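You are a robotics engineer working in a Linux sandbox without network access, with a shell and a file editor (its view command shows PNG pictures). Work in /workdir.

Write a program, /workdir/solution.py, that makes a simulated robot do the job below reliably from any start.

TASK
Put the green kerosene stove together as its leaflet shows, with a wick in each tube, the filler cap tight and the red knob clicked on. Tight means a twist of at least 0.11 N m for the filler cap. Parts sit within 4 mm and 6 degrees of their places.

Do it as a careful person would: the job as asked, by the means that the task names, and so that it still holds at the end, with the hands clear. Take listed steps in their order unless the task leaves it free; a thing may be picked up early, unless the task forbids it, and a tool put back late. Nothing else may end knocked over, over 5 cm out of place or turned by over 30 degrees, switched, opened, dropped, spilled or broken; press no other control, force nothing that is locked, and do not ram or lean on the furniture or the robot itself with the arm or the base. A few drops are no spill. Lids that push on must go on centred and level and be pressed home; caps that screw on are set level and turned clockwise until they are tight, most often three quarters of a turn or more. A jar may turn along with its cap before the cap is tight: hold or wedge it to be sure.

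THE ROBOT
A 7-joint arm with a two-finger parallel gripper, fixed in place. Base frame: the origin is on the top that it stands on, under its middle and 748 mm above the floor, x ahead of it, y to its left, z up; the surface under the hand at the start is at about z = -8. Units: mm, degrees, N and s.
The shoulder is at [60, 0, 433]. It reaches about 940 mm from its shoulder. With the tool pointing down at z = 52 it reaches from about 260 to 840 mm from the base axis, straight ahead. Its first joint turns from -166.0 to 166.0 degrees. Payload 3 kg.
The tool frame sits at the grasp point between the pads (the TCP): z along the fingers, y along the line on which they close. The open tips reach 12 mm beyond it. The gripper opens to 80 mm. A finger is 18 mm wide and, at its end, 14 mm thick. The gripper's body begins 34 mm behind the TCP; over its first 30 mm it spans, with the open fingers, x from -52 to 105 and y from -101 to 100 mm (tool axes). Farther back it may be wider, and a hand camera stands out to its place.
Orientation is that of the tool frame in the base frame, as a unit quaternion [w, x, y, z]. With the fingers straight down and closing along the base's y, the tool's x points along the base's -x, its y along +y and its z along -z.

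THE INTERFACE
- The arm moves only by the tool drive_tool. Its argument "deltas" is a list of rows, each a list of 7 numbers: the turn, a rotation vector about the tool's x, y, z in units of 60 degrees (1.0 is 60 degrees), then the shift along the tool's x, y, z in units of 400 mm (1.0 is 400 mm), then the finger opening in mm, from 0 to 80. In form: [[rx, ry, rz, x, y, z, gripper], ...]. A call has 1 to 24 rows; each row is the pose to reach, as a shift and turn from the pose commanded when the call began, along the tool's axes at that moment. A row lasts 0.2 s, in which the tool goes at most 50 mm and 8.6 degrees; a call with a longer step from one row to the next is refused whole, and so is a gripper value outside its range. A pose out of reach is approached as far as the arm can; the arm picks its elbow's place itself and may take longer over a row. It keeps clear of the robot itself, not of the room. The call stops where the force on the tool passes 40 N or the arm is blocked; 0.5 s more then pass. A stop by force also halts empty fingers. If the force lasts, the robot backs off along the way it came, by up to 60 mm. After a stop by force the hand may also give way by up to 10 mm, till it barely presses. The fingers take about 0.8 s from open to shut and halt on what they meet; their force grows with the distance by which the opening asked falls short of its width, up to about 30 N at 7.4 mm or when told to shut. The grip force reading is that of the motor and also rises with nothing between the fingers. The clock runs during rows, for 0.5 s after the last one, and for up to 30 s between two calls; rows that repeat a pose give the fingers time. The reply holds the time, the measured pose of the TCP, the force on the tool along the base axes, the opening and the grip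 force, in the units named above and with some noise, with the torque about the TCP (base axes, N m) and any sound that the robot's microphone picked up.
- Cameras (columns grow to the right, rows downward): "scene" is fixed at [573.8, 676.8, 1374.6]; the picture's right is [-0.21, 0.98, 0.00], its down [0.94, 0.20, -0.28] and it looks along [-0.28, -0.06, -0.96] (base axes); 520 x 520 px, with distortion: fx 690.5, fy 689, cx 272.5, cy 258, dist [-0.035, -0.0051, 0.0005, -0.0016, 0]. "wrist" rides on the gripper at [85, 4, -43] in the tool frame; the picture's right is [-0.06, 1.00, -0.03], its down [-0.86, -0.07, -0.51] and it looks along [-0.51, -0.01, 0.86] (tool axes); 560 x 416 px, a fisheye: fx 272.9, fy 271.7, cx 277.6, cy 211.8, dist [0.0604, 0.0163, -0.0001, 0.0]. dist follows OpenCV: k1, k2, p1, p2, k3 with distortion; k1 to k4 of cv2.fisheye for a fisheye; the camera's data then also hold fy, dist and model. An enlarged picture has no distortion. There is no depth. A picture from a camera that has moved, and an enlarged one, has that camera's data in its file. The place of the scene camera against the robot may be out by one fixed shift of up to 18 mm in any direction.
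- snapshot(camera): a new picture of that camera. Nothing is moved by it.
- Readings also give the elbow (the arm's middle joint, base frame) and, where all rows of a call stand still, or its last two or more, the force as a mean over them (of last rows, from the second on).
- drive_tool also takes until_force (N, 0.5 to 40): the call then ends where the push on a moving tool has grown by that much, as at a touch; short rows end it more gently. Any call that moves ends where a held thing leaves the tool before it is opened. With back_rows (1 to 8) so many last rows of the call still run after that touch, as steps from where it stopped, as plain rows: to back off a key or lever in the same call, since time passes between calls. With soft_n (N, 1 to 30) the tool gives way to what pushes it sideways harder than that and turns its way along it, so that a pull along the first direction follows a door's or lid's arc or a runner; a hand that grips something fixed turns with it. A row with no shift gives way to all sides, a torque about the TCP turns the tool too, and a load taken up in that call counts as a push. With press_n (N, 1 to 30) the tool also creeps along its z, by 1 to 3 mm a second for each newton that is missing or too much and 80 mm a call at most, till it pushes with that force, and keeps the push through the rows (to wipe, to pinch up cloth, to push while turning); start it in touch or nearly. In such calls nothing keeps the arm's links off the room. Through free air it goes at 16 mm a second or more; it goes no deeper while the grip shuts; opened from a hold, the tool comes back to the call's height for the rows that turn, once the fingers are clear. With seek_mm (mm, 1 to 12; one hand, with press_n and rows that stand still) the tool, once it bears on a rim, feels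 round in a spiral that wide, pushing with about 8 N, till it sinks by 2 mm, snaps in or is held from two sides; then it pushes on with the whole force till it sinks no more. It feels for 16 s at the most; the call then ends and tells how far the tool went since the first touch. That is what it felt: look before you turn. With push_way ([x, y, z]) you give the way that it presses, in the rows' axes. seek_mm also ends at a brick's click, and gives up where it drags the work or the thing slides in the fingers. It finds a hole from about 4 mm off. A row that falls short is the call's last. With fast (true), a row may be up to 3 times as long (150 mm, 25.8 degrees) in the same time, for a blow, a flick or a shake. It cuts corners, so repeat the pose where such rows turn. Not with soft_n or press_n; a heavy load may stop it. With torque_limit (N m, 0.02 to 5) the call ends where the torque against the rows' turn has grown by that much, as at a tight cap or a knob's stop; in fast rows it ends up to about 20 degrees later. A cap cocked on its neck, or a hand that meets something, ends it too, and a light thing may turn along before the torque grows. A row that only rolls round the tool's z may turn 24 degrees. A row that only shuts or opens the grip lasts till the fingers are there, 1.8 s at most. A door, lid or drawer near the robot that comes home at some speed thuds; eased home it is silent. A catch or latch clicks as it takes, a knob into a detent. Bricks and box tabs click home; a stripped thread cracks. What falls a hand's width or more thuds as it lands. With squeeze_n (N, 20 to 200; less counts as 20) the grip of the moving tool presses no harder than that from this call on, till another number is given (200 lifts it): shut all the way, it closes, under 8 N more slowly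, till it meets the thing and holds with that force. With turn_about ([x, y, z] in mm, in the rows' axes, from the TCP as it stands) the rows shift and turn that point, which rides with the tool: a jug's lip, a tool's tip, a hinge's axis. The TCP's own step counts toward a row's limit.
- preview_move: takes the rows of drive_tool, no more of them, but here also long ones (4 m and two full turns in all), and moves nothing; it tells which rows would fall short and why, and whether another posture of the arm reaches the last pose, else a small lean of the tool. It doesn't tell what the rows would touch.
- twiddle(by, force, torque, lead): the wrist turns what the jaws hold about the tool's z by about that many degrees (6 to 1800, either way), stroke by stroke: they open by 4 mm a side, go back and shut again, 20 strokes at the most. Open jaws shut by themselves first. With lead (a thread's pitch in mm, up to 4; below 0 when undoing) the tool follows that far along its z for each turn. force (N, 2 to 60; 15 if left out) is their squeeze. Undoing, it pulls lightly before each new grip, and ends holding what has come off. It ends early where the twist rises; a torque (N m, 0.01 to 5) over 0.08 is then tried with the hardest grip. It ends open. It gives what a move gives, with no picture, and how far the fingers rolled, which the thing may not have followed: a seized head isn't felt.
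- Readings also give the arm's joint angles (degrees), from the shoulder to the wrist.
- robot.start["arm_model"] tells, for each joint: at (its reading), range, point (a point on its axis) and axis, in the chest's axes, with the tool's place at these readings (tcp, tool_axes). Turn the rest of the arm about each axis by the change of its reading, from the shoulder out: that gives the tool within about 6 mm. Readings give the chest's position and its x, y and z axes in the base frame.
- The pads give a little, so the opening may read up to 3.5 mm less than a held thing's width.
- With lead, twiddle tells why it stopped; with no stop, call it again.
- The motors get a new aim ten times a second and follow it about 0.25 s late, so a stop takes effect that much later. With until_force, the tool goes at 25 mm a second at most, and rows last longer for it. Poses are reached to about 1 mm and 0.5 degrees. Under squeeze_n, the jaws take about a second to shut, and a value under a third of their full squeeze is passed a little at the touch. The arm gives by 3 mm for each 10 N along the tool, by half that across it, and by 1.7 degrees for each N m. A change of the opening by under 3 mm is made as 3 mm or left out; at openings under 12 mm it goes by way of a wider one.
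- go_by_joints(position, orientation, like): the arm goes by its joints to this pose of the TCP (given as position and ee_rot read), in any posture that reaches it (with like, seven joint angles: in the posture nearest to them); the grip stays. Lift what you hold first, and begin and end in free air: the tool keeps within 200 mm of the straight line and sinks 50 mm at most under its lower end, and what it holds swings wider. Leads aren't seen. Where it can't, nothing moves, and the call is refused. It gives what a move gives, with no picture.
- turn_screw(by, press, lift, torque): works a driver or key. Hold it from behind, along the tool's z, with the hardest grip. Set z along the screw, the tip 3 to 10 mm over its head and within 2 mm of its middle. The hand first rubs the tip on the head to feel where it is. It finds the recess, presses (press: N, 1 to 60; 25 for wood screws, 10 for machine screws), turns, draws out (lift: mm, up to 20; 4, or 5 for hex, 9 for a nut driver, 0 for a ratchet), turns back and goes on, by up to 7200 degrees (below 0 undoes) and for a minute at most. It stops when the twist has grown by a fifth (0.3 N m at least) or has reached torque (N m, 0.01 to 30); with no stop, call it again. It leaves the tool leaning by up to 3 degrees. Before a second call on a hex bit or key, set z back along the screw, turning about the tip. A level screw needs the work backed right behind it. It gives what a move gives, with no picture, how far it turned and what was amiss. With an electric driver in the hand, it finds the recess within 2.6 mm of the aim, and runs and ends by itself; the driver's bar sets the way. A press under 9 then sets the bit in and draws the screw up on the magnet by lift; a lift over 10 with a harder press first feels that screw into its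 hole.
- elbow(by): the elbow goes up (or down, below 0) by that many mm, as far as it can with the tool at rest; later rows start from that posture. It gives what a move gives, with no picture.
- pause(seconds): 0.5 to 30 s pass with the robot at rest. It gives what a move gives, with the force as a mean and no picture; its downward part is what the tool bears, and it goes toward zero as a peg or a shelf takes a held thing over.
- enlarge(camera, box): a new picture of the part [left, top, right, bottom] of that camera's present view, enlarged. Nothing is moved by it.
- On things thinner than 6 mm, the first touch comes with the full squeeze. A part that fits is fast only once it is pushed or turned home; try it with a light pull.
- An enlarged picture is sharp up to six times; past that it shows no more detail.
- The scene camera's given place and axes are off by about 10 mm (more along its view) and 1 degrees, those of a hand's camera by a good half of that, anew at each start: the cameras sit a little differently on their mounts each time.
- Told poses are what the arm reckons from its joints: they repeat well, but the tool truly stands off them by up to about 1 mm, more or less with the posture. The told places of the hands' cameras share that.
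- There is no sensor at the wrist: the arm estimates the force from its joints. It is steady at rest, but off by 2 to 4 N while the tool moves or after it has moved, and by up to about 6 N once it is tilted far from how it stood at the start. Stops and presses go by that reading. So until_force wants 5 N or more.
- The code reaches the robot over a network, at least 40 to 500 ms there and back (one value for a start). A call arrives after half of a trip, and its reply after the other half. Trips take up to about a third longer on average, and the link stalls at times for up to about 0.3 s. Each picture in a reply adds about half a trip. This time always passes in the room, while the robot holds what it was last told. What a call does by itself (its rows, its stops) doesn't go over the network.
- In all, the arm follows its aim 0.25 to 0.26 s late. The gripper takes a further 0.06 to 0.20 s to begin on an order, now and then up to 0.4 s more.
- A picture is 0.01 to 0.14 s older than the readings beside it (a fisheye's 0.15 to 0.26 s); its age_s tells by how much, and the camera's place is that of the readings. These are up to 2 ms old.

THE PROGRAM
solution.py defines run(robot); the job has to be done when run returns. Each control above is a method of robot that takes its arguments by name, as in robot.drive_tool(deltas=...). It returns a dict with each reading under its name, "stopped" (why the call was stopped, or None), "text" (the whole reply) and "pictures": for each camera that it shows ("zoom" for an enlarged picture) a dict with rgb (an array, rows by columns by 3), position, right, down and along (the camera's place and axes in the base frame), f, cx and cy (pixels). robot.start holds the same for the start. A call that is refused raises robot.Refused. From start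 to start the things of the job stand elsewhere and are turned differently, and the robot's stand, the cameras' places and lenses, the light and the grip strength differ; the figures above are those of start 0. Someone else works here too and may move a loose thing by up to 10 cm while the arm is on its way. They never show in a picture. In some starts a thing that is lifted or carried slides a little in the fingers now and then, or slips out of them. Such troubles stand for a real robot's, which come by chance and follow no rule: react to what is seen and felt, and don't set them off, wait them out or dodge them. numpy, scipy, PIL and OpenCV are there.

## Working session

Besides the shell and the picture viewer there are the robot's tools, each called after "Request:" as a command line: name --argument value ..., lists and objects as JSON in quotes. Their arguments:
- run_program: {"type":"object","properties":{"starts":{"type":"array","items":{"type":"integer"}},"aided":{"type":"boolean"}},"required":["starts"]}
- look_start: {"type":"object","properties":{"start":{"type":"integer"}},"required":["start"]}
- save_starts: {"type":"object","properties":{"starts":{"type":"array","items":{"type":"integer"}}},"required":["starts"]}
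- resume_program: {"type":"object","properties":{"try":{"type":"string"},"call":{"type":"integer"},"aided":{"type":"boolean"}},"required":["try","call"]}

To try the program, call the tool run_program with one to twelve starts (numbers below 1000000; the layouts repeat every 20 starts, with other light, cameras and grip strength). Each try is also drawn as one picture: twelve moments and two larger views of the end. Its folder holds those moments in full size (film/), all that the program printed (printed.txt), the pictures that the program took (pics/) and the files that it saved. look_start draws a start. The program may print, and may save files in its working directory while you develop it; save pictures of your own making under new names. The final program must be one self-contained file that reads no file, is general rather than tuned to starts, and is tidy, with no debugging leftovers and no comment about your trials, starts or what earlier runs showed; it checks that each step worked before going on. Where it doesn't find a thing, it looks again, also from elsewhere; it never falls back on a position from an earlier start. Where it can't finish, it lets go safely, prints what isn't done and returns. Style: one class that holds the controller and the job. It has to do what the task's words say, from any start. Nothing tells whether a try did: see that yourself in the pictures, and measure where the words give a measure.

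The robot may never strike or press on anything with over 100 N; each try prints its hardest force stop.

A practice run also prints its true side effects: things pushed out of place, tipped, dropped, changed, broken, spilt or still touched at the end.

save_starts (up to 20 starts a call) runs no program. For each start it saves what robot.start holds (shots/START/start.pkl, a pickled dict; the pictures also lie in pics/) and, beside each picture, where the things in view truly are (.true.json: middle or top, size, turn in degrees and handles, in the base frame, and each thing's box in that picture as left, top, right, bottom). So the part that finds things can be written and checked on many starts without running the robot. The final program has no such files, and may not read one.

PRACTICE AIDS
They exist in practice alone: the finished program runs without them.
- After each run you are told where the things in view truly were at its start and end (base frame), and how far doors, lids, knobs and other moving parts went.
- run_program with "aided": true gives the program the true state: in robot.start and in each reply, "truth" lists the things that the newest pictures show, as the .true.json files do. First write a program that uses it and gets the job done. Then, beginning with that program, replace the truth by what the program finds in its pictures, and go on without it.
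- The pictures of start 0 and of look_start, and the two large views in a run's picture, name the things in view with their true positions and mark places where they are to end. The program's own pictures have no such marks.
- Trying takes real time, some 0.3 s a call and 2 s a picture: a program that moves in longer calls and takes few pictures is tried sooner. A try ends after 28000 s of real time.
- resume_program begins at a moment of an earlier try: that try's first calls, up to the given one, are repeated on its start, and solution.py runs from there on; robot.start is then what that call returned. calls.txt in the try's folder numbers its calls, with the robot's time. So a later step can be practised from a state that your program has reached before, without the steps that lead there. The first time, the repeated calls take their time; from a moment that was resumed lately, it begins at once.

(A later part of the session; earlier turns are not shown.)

```bash
cd /workdir && cat src/1_head.py src/2_vision.py
```

```text
"""Puts the kerosene stove together in the leaflet's order.

Lengths are in mm and angles in degrees; a pose is a 4 x 4 matrix in the base frame.
"""
import re
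from itertools import product
from types import SimpleNamespace

import cv2
import numpy as np
from numpy.linalg import inv, norm
from scipy.optimize import least_squares
from scipy.spatial import KDTree
from scipy.spatial.transform import Rotation


def polar(radius, angle):
    return radius * np.array([np.cos(np.radians(angle)), np.sin(np.radians(angle))])


def drum(radius, low, high, edges, at=(0.0, 0.0), bore=0.0):
    """An upright cylinder. Edges names what shows: (t)op, (f)oot, (s)ides, the bore's (T)op and (F)oot."""
    return SimpleNamespace(radius=radius, low=low, high=high, edges=edges, at=np.array(at), bore=bore)


def grasp(tips, width, mirror, aside=0.0, floor=0.0):
    """How high the finger tips hold a part and across what width, about which height this is mirrored for a
    grip from below, how far off the part's axis they hold, and how low they may go on the stove."""
    return SimpleNamespace(tips=tips, width=width, mirror=mirror, aside=aside, floor=floor)


# The stove at its nominal size; each part's origin is the middle of its foot.
TUBES = [polar(34.43, 60 * k) for k in range(6)]
SOCKETS = [polar(88, 90 + 120 * k) for k in range(3)]
NECK = polar(86, -90)
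SPINDLE = polar(86.7, 30)
HOLDER_FLOOR = 5.8
SHAPES = {
    "tank": [drum(107.1, 0, 56.3, "t"), drum(61.0, 60, 67.6, "t"), drum(56.9, 60, 71.5, "t"),
             drum(45.2, 72, 79.2, "t"), drum(43.0, 72, 83.5, "t"),
             drum(20.5, 84, 98.5, "t"), drum(16.9, 84, 103.4, "t"),
             drum(10.6, 60, 72.4, "t", NECK), drum(8.24, 73, 73.65, "t", NECK),
             drum(2.93, 60, 77.7, "t", SPINDLE)]
            + [d for at in TUBES for d in (drum(7.77, 84, 115.6, "t", at, 7), drum(5.98, 114, 114.6, "t", at))]
            + [d for at in SOCKETS for d in (drum(8.9, 60, 75.6, "t", at, 7), drum(5.03, 73, 73.5, "t", at))],
    "cap": [drum(14.9, 0, 14.0, "tfsF", bore=11.9), drum(12.9, 14, 16.0, "t")],
    "knob": [drum(13.2, 0, 14.0, "fsF", bore=4.5), drum(13.45, 14, 14.7, "t"), drum(10.45, 14.7, 17.8, "t")],
    "wick": [drum(5.45, 1.0, 16.1, "tfs"), drum(5.25, 16.1, 53.2, "ts")],
    "held wick": [drum(5.45, 1.6, 16.1, "tfs"), drum(5.3, 16.1, 53, "s"), drum(4.6, 53, 54, "t")],
    "stored wick": [drum(6.4, 0, 20.2, "t"), drum(5.3, 20.2, 53.2, "ts")],
    "inner": [drum(22.6, 0, 84.8, "tfsTF", bore=20.9)],
    "spreader": [drum(17.7, 0, 8.0, "f"), drum(28.8, 8, 10.0, "tf"), drum(27.95, 10, 11.8, "t"),
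                 drum(7.5, 12, 26.9, "ts"), drum(6.5, 26.9, 27.85, "t")],
    "outer": [drum(47.2, 0, 100.0, "tfsTF", bore=45.45)],
    "shield": [drum(63.9, 0, 114.6, "tfsTF", bore=62.0)],
    "stand": [drum(96.55, 121, 130, "tfTF", bore=75.6)] + [drum(4.0, 2, 121, "fs", at) for at in SOCKETS],
}
BARS = [(np.r_[polar(44, a) + polar(side, a + 90), 143], np.r_[polar(94, a) + polar(side, a + 90), 143])
        for a in (90, 210, 330) for side in (-3, 3)]
RIMS = {"tank": [(107.1, 56.3), (61, 67.6)], "cap": [(14.2, 14.5)], "knob": [(13.3, 14.5)],
        "stored wick": [(5.3, 53.0)], "inner": [(22.8, 84.8)], "spreader": [(28.7, 10)],
        "outer": [(47.4, 100)], "shield": [(64.1, 114.6)], "stand": [(96.55, 128), (75.6, 126)]}
GRASPS = {"cap": grasp(6.5, 29.4, 7.5, floor=73), "knob": grasp(7, 26.4, 8, floor=72.5),
          "wick": grasp(38, 10.6, 27, floor=117), "inner": grasp(67, 45.2, 42.4, floor=139),
          "spreader": grasp(14, 15, 9), "outer": grasp(91, 1.8, 50, 46.3, floor=172.7),
          "shield": grasp(105, 1.9, 57.3, 63, floor=173), "stand": grasp(118, 21, 125.5, 86.1, floor=176)}
GRASPS_FROM_BELOW = {**GRASPS, "spreader": grasp(-1.5, 57.6, 9)}
INNER_BY_WALL = grasp(77, 2.5, 42.4, 21.5)
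SLEEVES = ("inner", "outer", "shield")

# The leaflet's steps: each part and its seat in the tank's frame.
STEPS = ([("cap", (*NECK, 63.5)), ("knob", (*SPINDLE, 66))] + [("wick", (*at, 83.5)) for at in TUBES]
         + [("inner", (0, 0, 83.5)), ("spreader", (0, 0, 159.3)), ("outer", (0, 0, 71.5)),
            ("shield", (0, 0, 60)), ("stand", (0, 0, 60))])
# How far over its seat a part is still clear of everything, and from how far over it the seat guides it.
ENTRIES = {"cap": (17, 6), "knob": (17, 6), "wick": (37, 22), "inner": (59, 18), "spreader": (15, 4),
           "outer": (20, 11), "shield": (20, 10), "stand": (22, 12)}
TIGHT = 0.11
NAMES = {"cap": "filler cap", "knob": "red knob", "wick": "wick", "inner": "inner sleeve", "spreader": "spreader",
         "outer": "outer sleeve", "shield": "heat shield", "stand": "pot stand", "tank": "tank"}

SHOULDER = np.array([60.0, 0.0, 433.0])
ARM_REACH = (216, 706)
STEEP = 149
PITCHES = (-54, 28)
PLATE = np.array(list(product(range(-170, 171, 20), repeat=2)))


# ---------------------------------------------------------------- geometry

def cheapest(options):
    """Of some tuples that begin with a cost, the one that costs least."""
    return min(options, key=lambda option: option[0])


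def wrap(angle):
    return (angle + 180) % 360 - 180


def unit(v):
    return v / np.maximum(norm(v, axis=-1, keepdims=True), 1e-9)


def bearing(v):
    return float(np.degrees(np.arctan2(v[1], v[0])))


def frame(place=(0, 0, 0), turn=(0, 0, 0)):
    """The pose at this place, turned by this rotation vector."""
    pose = np.eye(4)
    pose[:3, :3] = Rotation.from_rotvec(turn, degrees=True).as_matrix()
    pose[:3, 3] = place
    return pose


def spin(angle):
    return frame(turn=(0, 0, angle))


def turn_of(pose):
    return Rotation.from_matrix(pose[:3, :3]).as_rotvec(degrees=True)


def upended(pose, height):
    """The pose turned over about this height of its own."""
    return pose @ frame((0, 0, 2 * height), (0, 180, 0))


def tilt_of(pose):
    return float(np.degrees(np.arccos(np.clip(pose[2, 2], -1, 1))))


def carry(pose, points):
    return np.asarray(points, float) @ pose[:3, :3].T + pose[:3, 3]


def raised(pose, by):
    return frame((0, 0, by)) @ pose


def at_least(pose, height):
    return raised(pose, max(0, height - pose[2, 3]))


def apart(one, other):
    return float(norm(one[:3, 3] - other[:3, 3]))


def turned(offsets, angle):
    return np.array(offsets) @ spin(angle)[:2, :2].T


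# ---------------------------------------------------------------- the arm and the hand

def downward(place, heading, pitch=0.0, roll=0.0):
    """The tool with its fingers down and leaning towards the heading by the pitch; its camera trails."""
    pose = frame(place)
    pose[:3, :3] = Rotation.from_euler("ZYX", [heading, -pitch, roll], degrees=True).as_matrix() * [-1, 1, -1]
    return pose


def heading_of(tool):
    return bearing([tool[1, 1] - tool[0, 0], -tool[0, 1] - tool[1, 0]])


def azimuth(place):
    return bearing(place[:2] - SHOULDER[:2])


def around_base(around, radius, height):
    return np.r_[SHOULDER[:2] + polar(radius, around), height]


def distance_out(place):
    return float(norm(place[:2] - SHOULDER[:2]))


def wrist_turn(tool):
    """About how far the last joint stands from the middle of its range."""
    return wrap(heading_of(tool) - azimuth(tool[:3, 3]) - 45)


def wrist_of(tool):
    """Where the wrist's joints meet, in the tool's frame."""
    return np.r_[88 * unit(carry(inv(tool), SHOULDER)[:2]), -207]


def reach_of(tool):
    """The way from the shoulder to the wrist."""
    return carry(tool, wrist_of(tool)) - SHOULDER


def reachable(tool):
    reach = reach_of(tool)
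    return ARM_REACH[0] < norm(reach) < ARM_REACH[1] and norm(reach[:2]) > 130 and abs(wrist_turn(tool)) < 150


def eased(tool):
    """The pose, leaning outward as far as the wrist needs to keep its distance from the shoulder."""
    lean = frame(tool[:3, 3], np.r_[polar(1, azimuth(tool[:3, 3]) + 90), 0]) @ frame(-tool[:3, 3])
    while norm(reach_of(tool)) < ARM_REACH[0]:
        tool = lean @ tool
    return tool


def in_rows(start, poses):
    """The poses, eased, with more between those that are too far apart for one row."""
    rows = [start]
    for pose in map(eased, poses):
        last, change = rows[-1], inv(rows[-1]) @ pose
        count = int(max(norm(change[:3, 3]) / 48, norm(turn_of(change)) / 8.2)) + 1
        rows += [last @ frame(t * change[:3, 3], t * turn_of(change)) for t in np.arange(1, count + 1) / count]
    return rows[1:]


def path(start, end, step):
    """Poses on an arc round the base, turning the way that the last joint's range allows."""
    places = np.array([(azimuth(p[:3, 3]), distance_out(p[:3, 3]), p[2, 3]) for p in (start, end)])
    change = places[1] - places[0]
    length = norm(change * (np.radians(places[:, 1].max()), 1, 1))
    swing = wrist_turn(end) - wrist_turn(start) + change[0]
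    first, last = [turn_of(inv(downward((0, 0, 0), heading_of(p))) @ p) for p in (start, end)]
    count = int(max(length / step, np.hypot(swing, norm(last - first)) / 7.2)) + 1
    return [downward(around_base(*places[0] + t * change), heading_of(start) + t * swing)
            @ frame(turn=(1 - t) * first + t * last) for t in np.arange(1, count + 1) / count]


def long_path(start, end, step):
    """Like path, but a tool that leans far stands up for the way between, so that the wrist doesn't flip over."""
    stops = [start] + [downward(p[:3, 3], heading_of(p)) for p in (start, end) if tilt_of(p) < STEEP] + [end]
    return [pose for one, other in zip(stops, stops[1:]) for pose in path(one, other, step)]


def finger_boxes(opening):
    """The fingers as boxes (middle, half size) in the tool's frame."""
    return [box for side in (-1, 1) for box in (((0, side * (opening / 2 + 7), 3), (9, 7, 9)),
                                                ((0, side * (opening / 2 + 12), -11), (10, 9, 5)),
                                                ((0, side * (opening / 2 + 18), -25), (10, 9, 9)))]


def body_boxes(tool):
    """The hand's body, its camera, the wrist and the forearm's end, likewise."""
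    wrist, reach = wrist_of(tool), reach_of(tool)
    elbow = SHOULDER + reach / 2 + (0, 0, np.sqrt(max(355 ** 2 - reach @ reach / 4, 0)))
    return [((0, 0, -52), (20, 101, 18)), ((0, 0, -90), (28, 101, 20)), ((-36, 0, -78), (16, 16, 32)),
            ((63, 0, -79), (47, 20, 32)), ((0, 0, -195), (50, 50, 85)), (wrist - (0, 0, 33), (55, 55, 90)),
            (wrist + 110 * unit(carry(inv(tool), elbow) - wrist), (50, 50, 50))]


def tips_height(tool, opening):
    return carry(tool, list(product((-9, 9), (-opening / 2 - 14, opening / 2 + 14), [12])))[:, 2].min()


def box_points(middle, half, spacing):
    axes = [np.linspace(-h, h, int(2 * h / spacing) + 2) for h in half]
    return middle + np.stack(np.meshgrid(*axes), axis=-1).reshape(-1, 3)


def crowding(tool, opening, points, table):
    """A cost for how near the hand comes to the points or the table; from about 10 on, it touches."""
    local = carry(inv(tool), points)
    cost = 0.0
    for boxes, wanted, floor in ((finger_boxes(opening), 8, table), (body_boxes(tool), 25, table + 3)):
        for middle, half in boxes:
            room = (np.abs(local - middle) - half).max(1).min(initial=99)
            lowest = carry(tool, middle)[2] - np.abs(tool[2, :3]) @ half
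            cost += 4 * max(0, 1 - room / wanted) + 3 * max(0, 2 - room) + 6 * max(0, floor - lowest)
    return cost


def righting(held):
    """A cost for getting a part upright that is held like this; over a table, the hand leans only so far."""
    slant, pitch = 180 - tilt_of(held), bearing(-held[2::-2, 2])
    left = tilt_of(downward((0, 0, 0), 0, np.clip(pitch, *PITCHES)) @ held)
    return min(slant, 30) / 4 + left / 4 + 10 * ((slant > 30) + (left > 45) + (left > 101))


def inside(points, region):
    """How far each point lies within the region's outline, seen from above."""
    edge = cv2.convexHull(np.float32(region[:, :2]))
    return np.array([cv2.pointPolygonTest(edge, point[:2], True) for point in points])


def skyline(tops, spread):
    """A function that tells the greatest height within the spread of some points."""
    def cells(points):
        return tuple(np.clip(np.round(points[:, :2].T / 5).astype(int) + 300, 0, 599))

    heights = np.full((600, 600), -99, np.float32)
    np.maximum.at(heights, cells(tops), tops[:, 2])
    heights = cv2.dilate(heights, cv2.getStructuringElement(cv2.MORPH_ELLIPSE, (2 * (spread // 5) + 1,) * 2))
    return lambda points: heights[cells(points)]


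def columns(tops, floor):
    """Fills the space under these points, as the hand comes from above."""
    points = np.vstack([tops - [0, 0, depth] for depth in range(0, 300, 15)])
    return points[points[:, 2] > floor]


# ---------------------------------------------------------------- pictures

def camera_pose(picture):
    pose = frame(picture["position"])
    axes = np.array([picture["right"], picture["down"], picture["along"]]).T
    pose[:3, :3] = Rotation.from_matrix(axes).as_matrix()
    return pose


def make_view(picture, fix):
    """A picture with its camera's pose, put right by the mount's error."""
    told = camera_pose(picture)
    image = cv2.GaussianBlur(picture["rgb"].astype(np.float32), (0, 0), 0.8)
    return SimpleNamespace(lens=picture, image=image, told=told, pose=told @ fix, screens=[],
                           clear=np.ones(image.shape[:2], np.float32))


def project(view, points):
    lens = view.lens
    local = (np.asarray(points, float) - view.pose[:3, 3]) @ view.pose[:3, :3]
    if lens.get("model") == "fisheye":
        off = np.maximum(norm(local[..., :2], axis=-1, keepdims=True), 1e-9)
        angle = np.arctan2(off, local[..., 2:])
        flat = local[..., :2] / off * angle * np.polyval(np.r_[lens["dist"][::-1], 1], angle ** 2)
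    else:
        flat = local[..., :2] / np.maximum(local[..., 2:], 1e-3)
    return flat * [lens["f"], lens.get("fy", lens["f"])] + [lens["cx"], lens["cy"]]


def blank_hand(view, tool, opening):
    """Marks the parts of the view that the hand covers or the fisheye leaves dark."""
    body = [((0, y, -42), (24, 10, 10)) for y in range(-90, 91, 20)]
    for middle, half in finger_boxes(opening) + body:
        pixels = np.clip(project(view, carry(tool, box_points(middle, half, 12))), -9999, 9999)
        cv2.fillConvexPoly(view.clear, cv2.convexHull(np.int32(pixels.round())), 0)
    if view.lens.get("model") == "fisheye":
        middle = int(view.lens["cx"]), int(view.lens["cy"])
        view.clear *= cv2.circle(np.zeros_like(view.clear), middle, int(1.05 * view.lens["f"]), 1, -1)


def sample(image, pixels):
    """The image's values at an array of pixels; zero outside the image."""
    grid = np.clip(pixels, -9, 9999).reshape(1, -1, 2).astype(np.float32)
    values = [cv2.remap(image, grid[:, k:k + 30000], None, cv2.INTER_LINEAR) for k in range(0, grid.shape[1], 30000)]
    return np.hstack(values).reshape(pixels.shape[:-1] + image.shape[2:])


def slopes(image):
    """The colour gradient's structure tensor (xx, xy, yy) at each pixel."""
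< truncated lines 350-515 >
... np.concatenate([soft_misses(v, moved(x), e) for v, e in found] + [x]),
                               change, max_nfev=15).x
    return moved(change)


def refit(view, model, pose, trials, give, pivot=None):
    """Like refine, with the support; the best of the trial poses is taken instead where it fits clearly better."""
    scores = match(view, model, pose, trials, 1.5) - [apart(trial, pose) / 1000 for trial in trials]
    near, far = [refine([view], model, start, give, pivot, (6, 4, 2.5, 2)) for start in (pose, trials[scores.argmax()])]
    near, far = (near, support(view, model, near)), (far, support(view, model, far))
    return far if far[1] > near[1] + 0.08 else near


# ---------------------------------------------------------------- searching

def ground_grid(low, high, step):
    return np.dstack(np.meshgrid(np.arange(low[0], high[0], step), np.arange(low[1], high[1], step)))


def shifted(image, by):
    return cv2.warpAffine(image, np.array([[1, 0, -by[0]], [0, 1, -by[1]]], float), image.shape[1::-1])


def rim_map(views, grid, rims):
    """For each place of the grid, how well the views show level circles (radius, height) about it."""
    step = grid[0, 1, 0] - grid[0, 0, 0]
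    total, count = np.zeros((2,) + grid.shape[:2], np.float32)
    for view in views:
        for radius, height in rims:
            level = np.dstack([grid, np.full(grid.shape[:2], height)])
            rows, cols = np.nonzero(sample(view.clear, project(view, level[::8, ::8])))
            if not len(rows):
                continue
            part = np.s_[max(8 * rows.min() - 8, 0):8 * rows.max() + 9, max(8 * cols.min() - 8, 0):8 * cols.max() + 9]
            pixels = project(view, level[part])
            coarse = step * view.lens["f"] / abs(view.pose[2, 3] - height)
            image = cv2.GaussianBlur(view.image, (0, 0), 0.5 * coarse) if coarse > 1.5 else view.image
            seen = cv2.erode(np.float32(sample(view.clear, pixels) > 0.99), np.ones((3, 3)))
            tensor = slopes(sample(image, pixels)) * seen[..., None]
            for angle in np.arange(16) * 180 / 16:
                nx, ny = polar(1, angle).tolist()
                edge = edginess(tensor, nx, ny)
                for side in (-1, 1):
                    total[part] += shifted(edge, polar(side * radius / step, angle))
                    count[part] += shifted(seen, polar(side * radius / step, angle))
    return total / np.maximum(count, 32 * len(rims) * min(len(views), 1.5))


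def peaks(score, grid, spacing, most):
    """The best places of a map, as (score, place), no two of them close together."""
    score, found = score.copy(), []
    for _ in range(most):
        best = np.unravel_index(score.argmax(), score.shape)
        found.append((float(score[best]), grid[best]))
        score[norm(grid - grid[best], axis=2) < spacing] = 0
    return found


def best_pattern(score, grid, patterns):
    """Which pattern of offsets gathers the most from the map, and where: (score, index, place)."""
    step, found = grid[0, 1, 0] - grid[0, 0, 0], []
    for index, offsets in enumerate(patterns):
        total = sum(shifted(score, offset / step) for offset in offsets) / len(offsets)
        found.append((float(total.max()), index, grid[np.unravel_index(total.argmax(), total.shape)]))
    return max(found, key=lambda f: f[0])


def has_colour(view, model, pose):
    """Whether what is at this pose has the colour that tells the part from others, or a wick's foot from its top."""
    if model.shape == "wick":
        return brassiness(view, pose, 8 * model.scale) > brassiness(view, pose, 45 * model.scale) + 0.1
    if model.shape not in ("cap", "knob", "spreader"):
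        return True
    radius, height = model.scale * np.array(RIMS[model.shape][0])
    red, green, blue = colour_at(view, pose, height, 0.85 * radius)
    if model.shape == "cap":
        return 2 * green - red - blue > 0.05
    if model.shape == "knob":
        return red - green > 0.3 and 2 * green - red - blue < -0.05
    return red - blue < 0.4


def stand_up(view, model, foot):
    """The best upright pose of a model with its foot near this place, and how well the view bears it out."""
    pose = frame(foot)
    turns = {"tank": 360, "stand": 120}.get(model.shape, 0)
    if turns:
        pose = refine([view], model, pose, (2, 2, 0, 0, 0, 0), reaches=(5, 3))
        sectors = [[pose @ spin(start + a) for a in range(15)] for start in range(0, turns, 15)]
        pose = pose @ spin(np.argmax([match(view, model, trials[7], trials, 1) for trials in sectors]))
    pose = refine([view], model, pose, (2, 2, 0, 0, 0, 2 * bool(turns)))
    return pose, support(view, model, pose)


def rims_of(model, level):
    return [(radius * model.scale, level + height * model.scale) for radius, height in RIMS[model.shape]]


def spot(view, model, near, span, most=3):
    """The upright things of this shape that a view shows around a place, as (pose, support), best first."""
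    rims = rims_of(model, near[2])
    grid = ground_grid(near[:2] - span - rims[0][0], near[:2] + span + rims[0][0], 0.8)
    found = [stand_up(view, model, np.r_[place, near[2]])
             for _, place in peaks(rim_map([view], grid, rims), grid, 10, most)]
    return sorted([f for f in found if has_colour(view, model, f[0])], key=lambda f: -f[1])


def relief(views, grid, table):
    """Points over the table where the views agree on some texture."""
    step, level = grid[0, 1, 0] - grid[0, 0, 0], np.dstack([grid, np.full(grid.shape[:2], table)])
    layers = []
    for view in views:
        pixels = project(view, level)
        flat = np.log(sample(view.image, pixels) + 15)
        seen = cv2.erode(np.float32(sample(view.clear, pixels) > 0.99), np.ones((13, 13)))
        layers.append(np.dstack([(flat - cv2.GaussianBlur(flat, (0, 0), 3)) * seen[..., None], seen]))
    heights, scores = np.arange(0, 280, 5.0), []
    for height in heights:
        total = squares = 0
        for view, layer in zip(views, layers):
            shrink = 1 - height / (view.pose[2, 3] - table)
            warp = np.c_[shrink * np.eye(2), (1 - shrink) * (view.pose[:2, 3] - grid[0, 0]) / step]
            layer = cv2.warpAffine(layer, warp, grid.shape[1::-1])
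            total, squares = total + layer, squares + layer ** 2
        power, count = squares[..., :3].sum(2), np.maximum(total[..., 3], 3)
        shared = ((total[..., :3] ** 2).sum(2) - power) / (count - 1)
        scores.append(cv2.blur(shared, (5, 5)) / (cv2.blur(power, (5, 5)) + 0.003 * count))
    scores = np.array(scores)
    top = ((scores > np.maximum(0.5, 0.93 * scores.max(0))) * heights[:, None, None]).max(0)
    return np.dstack([grid, table + top])[::2, ::2][top[::2, ::2] > 12]


def with_boards(points, table):
    """Adds the whole rectangle of each tall, leaning board, of which the points hold only the print."""
    rest = points[points[:, 2] > table + 40]
    while len(tall := rest[rest[:, 2] > table + 195]) > 30:
        middle = tall[KDTree(tall).query_ball_point(tall, 80, return_length=True).argmax()]
        away = norm(rest[:, :2] - middle[:2], axis=1)
        near, planes = rest[away < 380], []
        for heading, lean in product(range(360), range(14, 36, 2)):
            board = frame(middle, (0, 0, heading)) @ frame(turn=(0, lean, 0))
            counts, depths = np.histogram((near - middle) @ board[:3, 0], 20, (-40, 40))
            counts = np.convolve(counts, (1, 2, 1), "same")
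            planes.append((-counts.max(), board @ frame((depths[counts.argmax()] + 2, 0, 0))))
        board = cheapest(planes)[1]
        local = carry(inv(board), near)
        local = local[np.abs(local[:, 0]) < 8]
        along = max((local[np.abs(local[:, 1] - shift) < 215, 1] for shift in range(-200, 201, 10)), key=len)
        rest = rest[away > (300 if len(along) > 300 else 80)]
        if len(along) > 300:
            centre = 0, (along.min() + along.max()) / 2, np.percentile(local[:, 2], 99.7) - 125
            sheet = carry(board, box_points(centre, (0, np.ptp(along) / 2 + 20, 140), 8))
            points = np.vstack([points, sheet[sheet[:, 2] > table]])
    return points


# ---------------------------------------------------------------- parts that have fallen

def novelty(earlier, views, grid, height):
    """For each place of the grid, how much the views show there that earlier ones from the same places did not."""
    level, total, count = np.dstack([grid, np.full(grid.shape[:2], height)]), 0, 0.5
    for pair in zip(earlier, views):
        old, new = [np.sqrt(slopes(np.log(sample(v.image, project(v, level)) + 25))[..., ::2].sum(2)) for v in pair]
        gain = np.maximum(new - 1.3 * cv2.dilate(old, np.ones((3, 3))) - 0.02, 0)
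        weight = cv2.erode(sample(pair[1].clear, project(pair[1], level)), np.ones((9, 9)))
        weight = weight * np.exp(-(norm(grid - pair[1].pose[:2, 3], axis=2) / 450) ** 2)
        total, count = total + weight * gain / (gain + 0.02), count + weight
    return total / count


def edge_maps(view, shrink):
    """Coarse maps of the view's edges, one for each of 12 directions; clutter counts for less."""
    tensor, spread = slopes(view.image), np.ones((2 * int(shrink) + 1,) * 2)
    maps = [cv2.blur(edginess(tensor, *polar(1, angle).tolist()), (3, 3)) for angle in range(0, 180, 15)]
    maps = np.array([cv2.resize(cv2.dilate(edges, spread), None, fx=1 / shrink, fy=1 / shrink,
                                interpolation=cv2.INTER_AREA) for edges in maps])
    return maps - 0.6 * maps.mean(0)


def rough_poses(views, model, near, table):
    """For each way that the model's axis may point, the pose near this place that fits best; best first."""
    middle, radius = ball_of(model, frame(near))
    places = box_points(middle + (0, 0, 15), (30 + radius / 2, 30 + radius / 2, 25 + radius / 2), radius / 13)
    layers, found = [], []
    for view in views:
        shrink = view.lens["f"] * radius / norm(middle - view.pose[:3, 3]) / 16
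        layers.append((view, shrink, edge_maps(view, shrink), (project(view, places) + 0.5) / shrink - 0.5))
    for k in range(240):
        axis = np.r_[polar(np.degrees(np.arccos(1 - k / 119.5)), 137.5 * k), 0]
        pose, total = frame(middle, axis) @ frame(near - middle), 0
        for view, shrink, maps, cells in layers:
            points, tangents = outline(model, pose, view, screened=False)
            pixels, normal = normals(view, carry(pose, points[::2]), tangents[::2] @ pose[:3, :3].T)
            score = sum(shifted(maps[round(bearing(way) / 15) % 12], offset)
                        for way, offset in zip(normal, (pixels - project(view, middle)) / shrink))
            total += sample(score, cells) / len(pixels)
        total[places[:, 2] - middle[2] + hull_of(model, pose)[:, 2].min() < table - radius / 5] = 0
        found.append((-total.max(), frame(places[total.argmax()] - middle) @ pose))
    return [pose for _, pose in sorted(found, key=lambda f: f[0])]


def polish(views, model, pose):
    """Fits a rough pose in all its freedoms; gives it with its support."""
    radius, noise = ball_of(model, pose)[1], np.random.default_rng(0).uniform(-1, 1, (400, 6))
    for size in (1, 0.6, 0.35):
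        if model.shape == "stand":
            pose = max((pose @ spin(angle) for angle in range(0, 120, 4)),
                       key=lambda p: sum(support(view, model, p, 4) for view in views))
        pivot = frame(ball_of(model, pose)[0])
        trials = [pose] + [pivot @ frame(x[:3] * radius / 14, x[3:] * 9) @ inv(pivot) @ pose for x in size * noise]
        pose = trials[sum(match(view, model, pose, trials, 3 * size) for view in views).argmax()]
    pose = refine(views, model, pose, (2, 2, 2, 3, 3, 3), pivot, (6, 4, 2.5, 2))
    return pose, np.mean(sorted(support(view, model, pose, 1.8) for view in views)[1:])


def rested(model, pose, table):
    """The pose, put level and on the table if it is very nearly so."""
    middle = ball_of(model, pose)[0]
    if hull_of(model, pose)[:, 2].min() > table + 4:
        return pose
    if abs(pose[2, 2]) > 0.998:
        pose = frame(middle, np.degrees(np.cross(pose[:3, 2], (0, 0, pose[2, 2])))) @ frame(-middle) @ pose
    return raised(pose, table - hull_of(model, pose)[:, 2].min())


def spot_fallen(views, model, near, table, known):
    """Where else than at the known poses the views show a part, whichever way up, as (pose, support), best first."""
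    def plausible(pose):
        return (all(norm(ball_of(model, pose)[0] - ball_of(model, other)[0]) > 15 for other in known)
                and sum(has_colour(view, model, pose) for view in views) >= len(views) / 2)

    starts = []
    for pose in rough_poses(views, model, near, table):
        if all(tilt_of(inv(other) @ pose) > 25 for other in starts) and plausible(pose):
            starts.append(pose)
    found = [polish(views, model, pose) for pose in starts[:5]]
    return sorted([f for f in found if plausible(f[0])], key=lambda f: -f[1])


# ---------------------------------------------------------------- the camera's mount

def spot_bare_tank(view, near):
    """The tank's pose and size as one view suggests them, and how well that fits."""
    grid = ground_grid(near - 100, near + 100, 0.7)
    tubes = cv2.GaussianBlur(rim_map([view], grid, [(7.6, 108), (5.9, 107)]), (0, 0), 0.8)
    trials = [(size, angle) for size in np.arange(0.84, 1.16, 0.02) for angle in np.arange(0, 60, 1.5)]
    _, index, place = best_pattern(tubes, grid, [size * turned(TUBES, angle) for size, angle in trials])
    size, angle = trials[index]
    model = model_of("tank", size)
    poses = [refine([view], model, frame(np.r_[place, 108 - 115.6 * size], (0, 0, angle + 60 * k)),
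                    (3, 3, 5, 1, 1, 2)) for k in range(6)]
    pose = max(poses, key=lambda p: support(view, model, p))
    return pose, size, support(view, model, pose)


def solve_mount(views, sightings):
    """The camera mount's error and the tank's pose and size that agree with all views."""
    edges = [find_edges(v, model_of("tank", size), pose, 2) for v, (pose, size, _) in zip(views, sightings)]
    for found, (_, size, _) in zip(edges, sightings):
        found.points = found.points / size

    def unpack(x):
        return frame(x[:3], x[3:6]), frame(x[6:9], (0, 0, x[9])), x[10] / 100

    def residuals(x):
        fix, pose, scale = unpack(x)
        out = [x[:6] / [6, 6, 6, 1, 1, 1], x[11:] / 0.08]
        for view, found, stray in zip(views, edges, x[11:].reshape(-1, 3)):
            view.pose = frame(stray) @ view.told @ fix
            out.append(found.weight * misses(view, pose @ np.diag([scale, scale, scale, 1]), found))
        return np.concatenate(out)

    pose, size, _ = sightings[0]
    start = np.r_[np.zeros(6), pose[:3, 3], bearing(pose[:, 0]), 100 * size, np.zeros(3 * len(views))]
    result = least_squares(residuals, least_squares(residuals, start).x, loss="soft_l1", f_scale=0.5)
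    return unpack(result.x) + (float(np.abs(result.x[11:]).max()),)
```

```bash
cd /workdir && sed -n 50,220p src/2_vision.py
```

```text
def slopes(image):
    """The colour gradient's structure tensor (xx, xy, yy) at each pixel."""
    gx, gy = cv2.Sobel(image, -1, 1, 0) / 8, cv2.Sobel(image, -1, 0, 1) / 8
    return np.dstack([(gx * gx).sum(2), (gx * gy).sum(2), (gy * gy).sum(2)])


def edginess(tensor, nx, ny):
    """From 0 to 1: how clearly the colour changes along this normal and not across it."""
    xx, xy, yy = tensor[..., 0], tensor[..., 1], tensor[..., 2]
    along = np.maximum(xx * (nx * nx) + xy * (2 * nx * ny) + yy * (ny * ny), 0)
    excess = np.maximum(np.sqrt(along) - 1.5 * np.sqrt(np.maximum(xx + yy - along, 0)), 0)
    return excess / (excess + 2)


def colour_at(view, pose, height, radius):
    """The logarithm of the median colour of a disc about the pose's axis."""
    disc = [np.r_[polar(radius * np.sqrt(k / 40), 137.5 * k), height] for k in range(40)]
    return np.log(np.median(sample(view.image, project(view, carry(pose, disc))), axis=0) + 1)


def brassiness(view, pose, height):
    red, _, blue = colour_at(view, pose, height, 3.5)
    return red - blue


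# ---------------------------------------------------------------- outlines

def model_of(shape, scale, fitted=()):
    """A shape at its size, with the upper edges of the parts fitted to it, given as (kind, seat)."""
    covers = [drum(d.radius, d.low + seat[2], d.high + seat[2], set(d.edges) & set("tT"), d.at + seat[:2], d.bore)
              for kind, seat in fitted for d in SHAPES[kind]]
    bare = [d for d in SHAPES[shape] if not any(norm(c.at - d.at) < 1 and not c.bore and c.radius > d.radius
                                                and c.low < d.high < c.high for c in covers)]
    return SimpleNamespace(shape=shape, drums=bare + covers, lines=BARS if shape == "stand" else [], scale=scale)


def circle(at, radius, height, count):
    return np.c_[at + polar(radius, np.arange(count) * 360 / count).T, np.full(count, height)]


def hull_of(model, pose):
    """Points on the model's rims and bars."""
    points = [circle(d.at, radius, height, int(radius) + 6) for d in model.drums
              for radius in {d.radius, d.bore or d.radius} for height in (d.low, d.high)]
    return carry(pose, model.scale * np.vstack(points + [np.linspace(*line, 8) for line in model.lines]))


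def ball_of(model, pose):
    """The middle and the radius of a ball around the model."""
    hull = hull_of(model, np.eye(4))
    middle = np.r_[0, 0, hull[:, 2].max() / 2]
    return carry(pose, middle), norm(hull - middle, axis=1).max()


def hidden(view, points, model, pose):
    """Which points lie behind the model; a point inside one of its cylinders isn't hidden by that one."""
    points = carry(inv(pose), points) / model.scale
    ray = carry(inv(pose), view.pose[:3, 3]) / model.scale - points
    flat = np.maximum((ray[:, :2] ** 2).sum(1), 1e-9)
    rise = np.where(np.abs(ray[:, 2]) < 1e-6, 1e-6, ray[:, 2])
    out = np.zeros(len(points), bool)
    for d in model.drums:
        off = points[:, :2] - d.at
        middle = -(off * ray[:, :2]).sum(1) / flat
        outer, inner = [np.sqrt(np.maximum(middle ** 2 - ((off ** 2).sum(1) - radius ** 2) / flat, 0))
                        for radius in (d.radius - 0.05, d.bore * 1.002)]
        levels = np.sort([(d.low - points[:, 2]) / rise, (d.high - points[:, 2]) / rise], axis=0)
        for near, far in [(-outer, -inner), (inner, outer)] if d.bore else [(-outer, outer)]:
            enter, leave = np.maximum(middle + near, levels[0]), np.minimum(middle + far, levels[1])
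            out |= (leave > enter + 1e-6) & (enter > -1e-6)
    return out


def outline(model, pose, view, screened=True):
    """The model's edges that the view can see, as points and tangents in the model's frame."""
    eye = carry(inv(pose), view.pose[:3, 3]) / model.scale
    points, tangents, lines = [], [], list(model.lines)
    for d in model.drums:
        count = int(np.clip(2.5 * d.radius, 24, 96))
        for edge, (radius, height) in zip("tfTF", product((d.radius, d.bore), (d.high, d.low))):
            if edge in d.edges:
                points.append(circle(d.at, radius, height, count))
                tangents.append(carry(spin(90), circle(0, 1, 0, count)))
        away = norm(eye[:2] - d.at)
        if "s" in d.edges and away > 1.3 * d.radius:
            for side in (-1, 1):
                at = d.at + polar(d.radius, bearing(eye[:2] - d.at) + side * np.degrees(np.arccos(d.radius / away)))
                lines.append((np.r_[at, d.low], np.r_[at, d.high]))
    for start, end in lines:
        count = int(np.clip(norm(np.cross(end - start, unit(eye - start))) / 1.5, 2, 24))
        points.append(start + np.outer((np.arange(count) + 0.5) / count, end - start))
        tangents.append(np.tile(unit(end - start), (count, 1)))
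    points, tangents = model.scale * np.vstack(points), np.vstack(tangents)
    placed = carry(pose, points)
    seen = (sample(view.clear, project(view, placed)) > 0.99) | (not screened)
    for screen in view.screens * screened + [(model, pose)]:
        seen &= ~hidden(view, placed, *screen)
    return points[seen], tangents[seen]


def normals(view, points, tangents):
    pixels = project(view, points)
    along = unit(project(view, points + 0.05 * tangents) - pixels)
    return pixels, np.stack([along[..., 1], -along[..., 0]], axis=-1)


def match(view, model, pose, trials, blur=0.0):
    """How well the outline, as seen at this pose, lies on edges at each of the trial poses."""
    points, tangents = outline(model, pose, view)
    if len(points) < 12:
        return np.zeros(len(trials))
    tensor = slopes(cv2.GaussianBlur(view.image, (0, 0), blur) * np.sqrt(1 + blur) if blur else view.image)
    scores = []
    for batch in np.array_split(np.array(trials), len(trials) // 1000 + 1):
        turns = batch[:, :3, :3].transpose(0, 2, 1)
        pixels, normal = normals(view, points @ turns + batch[:, None, :3, 3], tangents @ turns)
        scores.append(edginess(sample(tensor, pixels), normal[..., 0], normal[..., 1]).mean(1))
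    return np.concatenate(scores)


def find_edges(view, model, pose, reach):
    """Pairs each point of the outline with the nearest clear edge within reach (pixels)."""
    points, tangents = outline(model, pose, view)
    if not len(points):
        return SimpleNamespace(points=points, pixels=np.zeros((0, 2)), normal=np.zeros((0, 2)), weight=np.zeros(0))
    pixels, normal = normals(view, carry(pose, points), tangents @ pose[:3, :3].T)
    steps = np.arange(-reach - 1, reach + 1.1, 0.5)
    across = pixels[:, None] + normal[:, None] * steps[:, None]
    along = (normal[:, ::-1] * [-1, 1])[:, None]
    profile = sum(sample(view.image, across + k * along) for k in (-1.5, 0, 1.5)) / 3
    slope = norm(profile[:, 2:] - profile[:, :-2], axis=2)
    before, here, after, steps = slope[:, :-2], slope[:, 1:-1], slope[:, 2:], steps[2:-2]
    merit = ((here >= before) & (here > after)) * here / (here + 6) * np.exp(-(steps / reach) ** 2)
    best = np.arange(len(points)), merit.argmax(1)
    bend = np.minimum(before[best] - 2 * here[best] + after[best], -1e-6)
    shift = steps[best[1]] + np.clip(0.25 * (before[best] - after[best]) / bend, -0.5, 0.5)
    weight = (merit[best] > 0) * np.clip((here[best] - 1) / 4, 0, 1)
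    return SimpleNamespace(points=points, pixels=pixels + normal * shift[:, None], normal=normal, weight=weight)


def misses(view, pose, edges):
    return ((project(view, carry(pose, edges.points)) - edges.pixels) * edges.normal).sum(1)


def soft_misses(view, pose, edges):
    miss = misses(view, pose, edges)
    return edges.weight * np.sign(miss) * np.sqrt(np.log1p((miss / 0.7) ** 2))


def support(view, model, pose, within=1.2):
    """The share of the visible outline that lies on an edge."""
    edges = find_edges(view, model, pose, 2.5 * within)
    if len(edges.points) < 12:
        return 0.0
    return float(np.mean((np.abs(misses(view, pose, edges)) < within) * np.minimum(3 * edges.weight, 1)))


def refine(views, model, pose, give, pivot=None, reaches=(4, 2.5, 2)):
    """Fits the pose to the edges; give is how far it may shift along and turn about the pivot's axes."""
    pivot = pose if pivot is None else pivot
    change = np.zeros(6)

    def moved(x):
        return pivot @ frame((x * give)[:3], (x * give)[3:]) @ inv(pivot) @ pose

    for reach in reaches:
        found = [(view, find_edges(view, model, moved(change), reach)) for view in views]
        change = least_squares(lambda x: np.concatenate([soft_misses(v, moved(x), e) for v, e in found] + [x]),
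                               change, max_nfev=15).x
    return moved(change)
```

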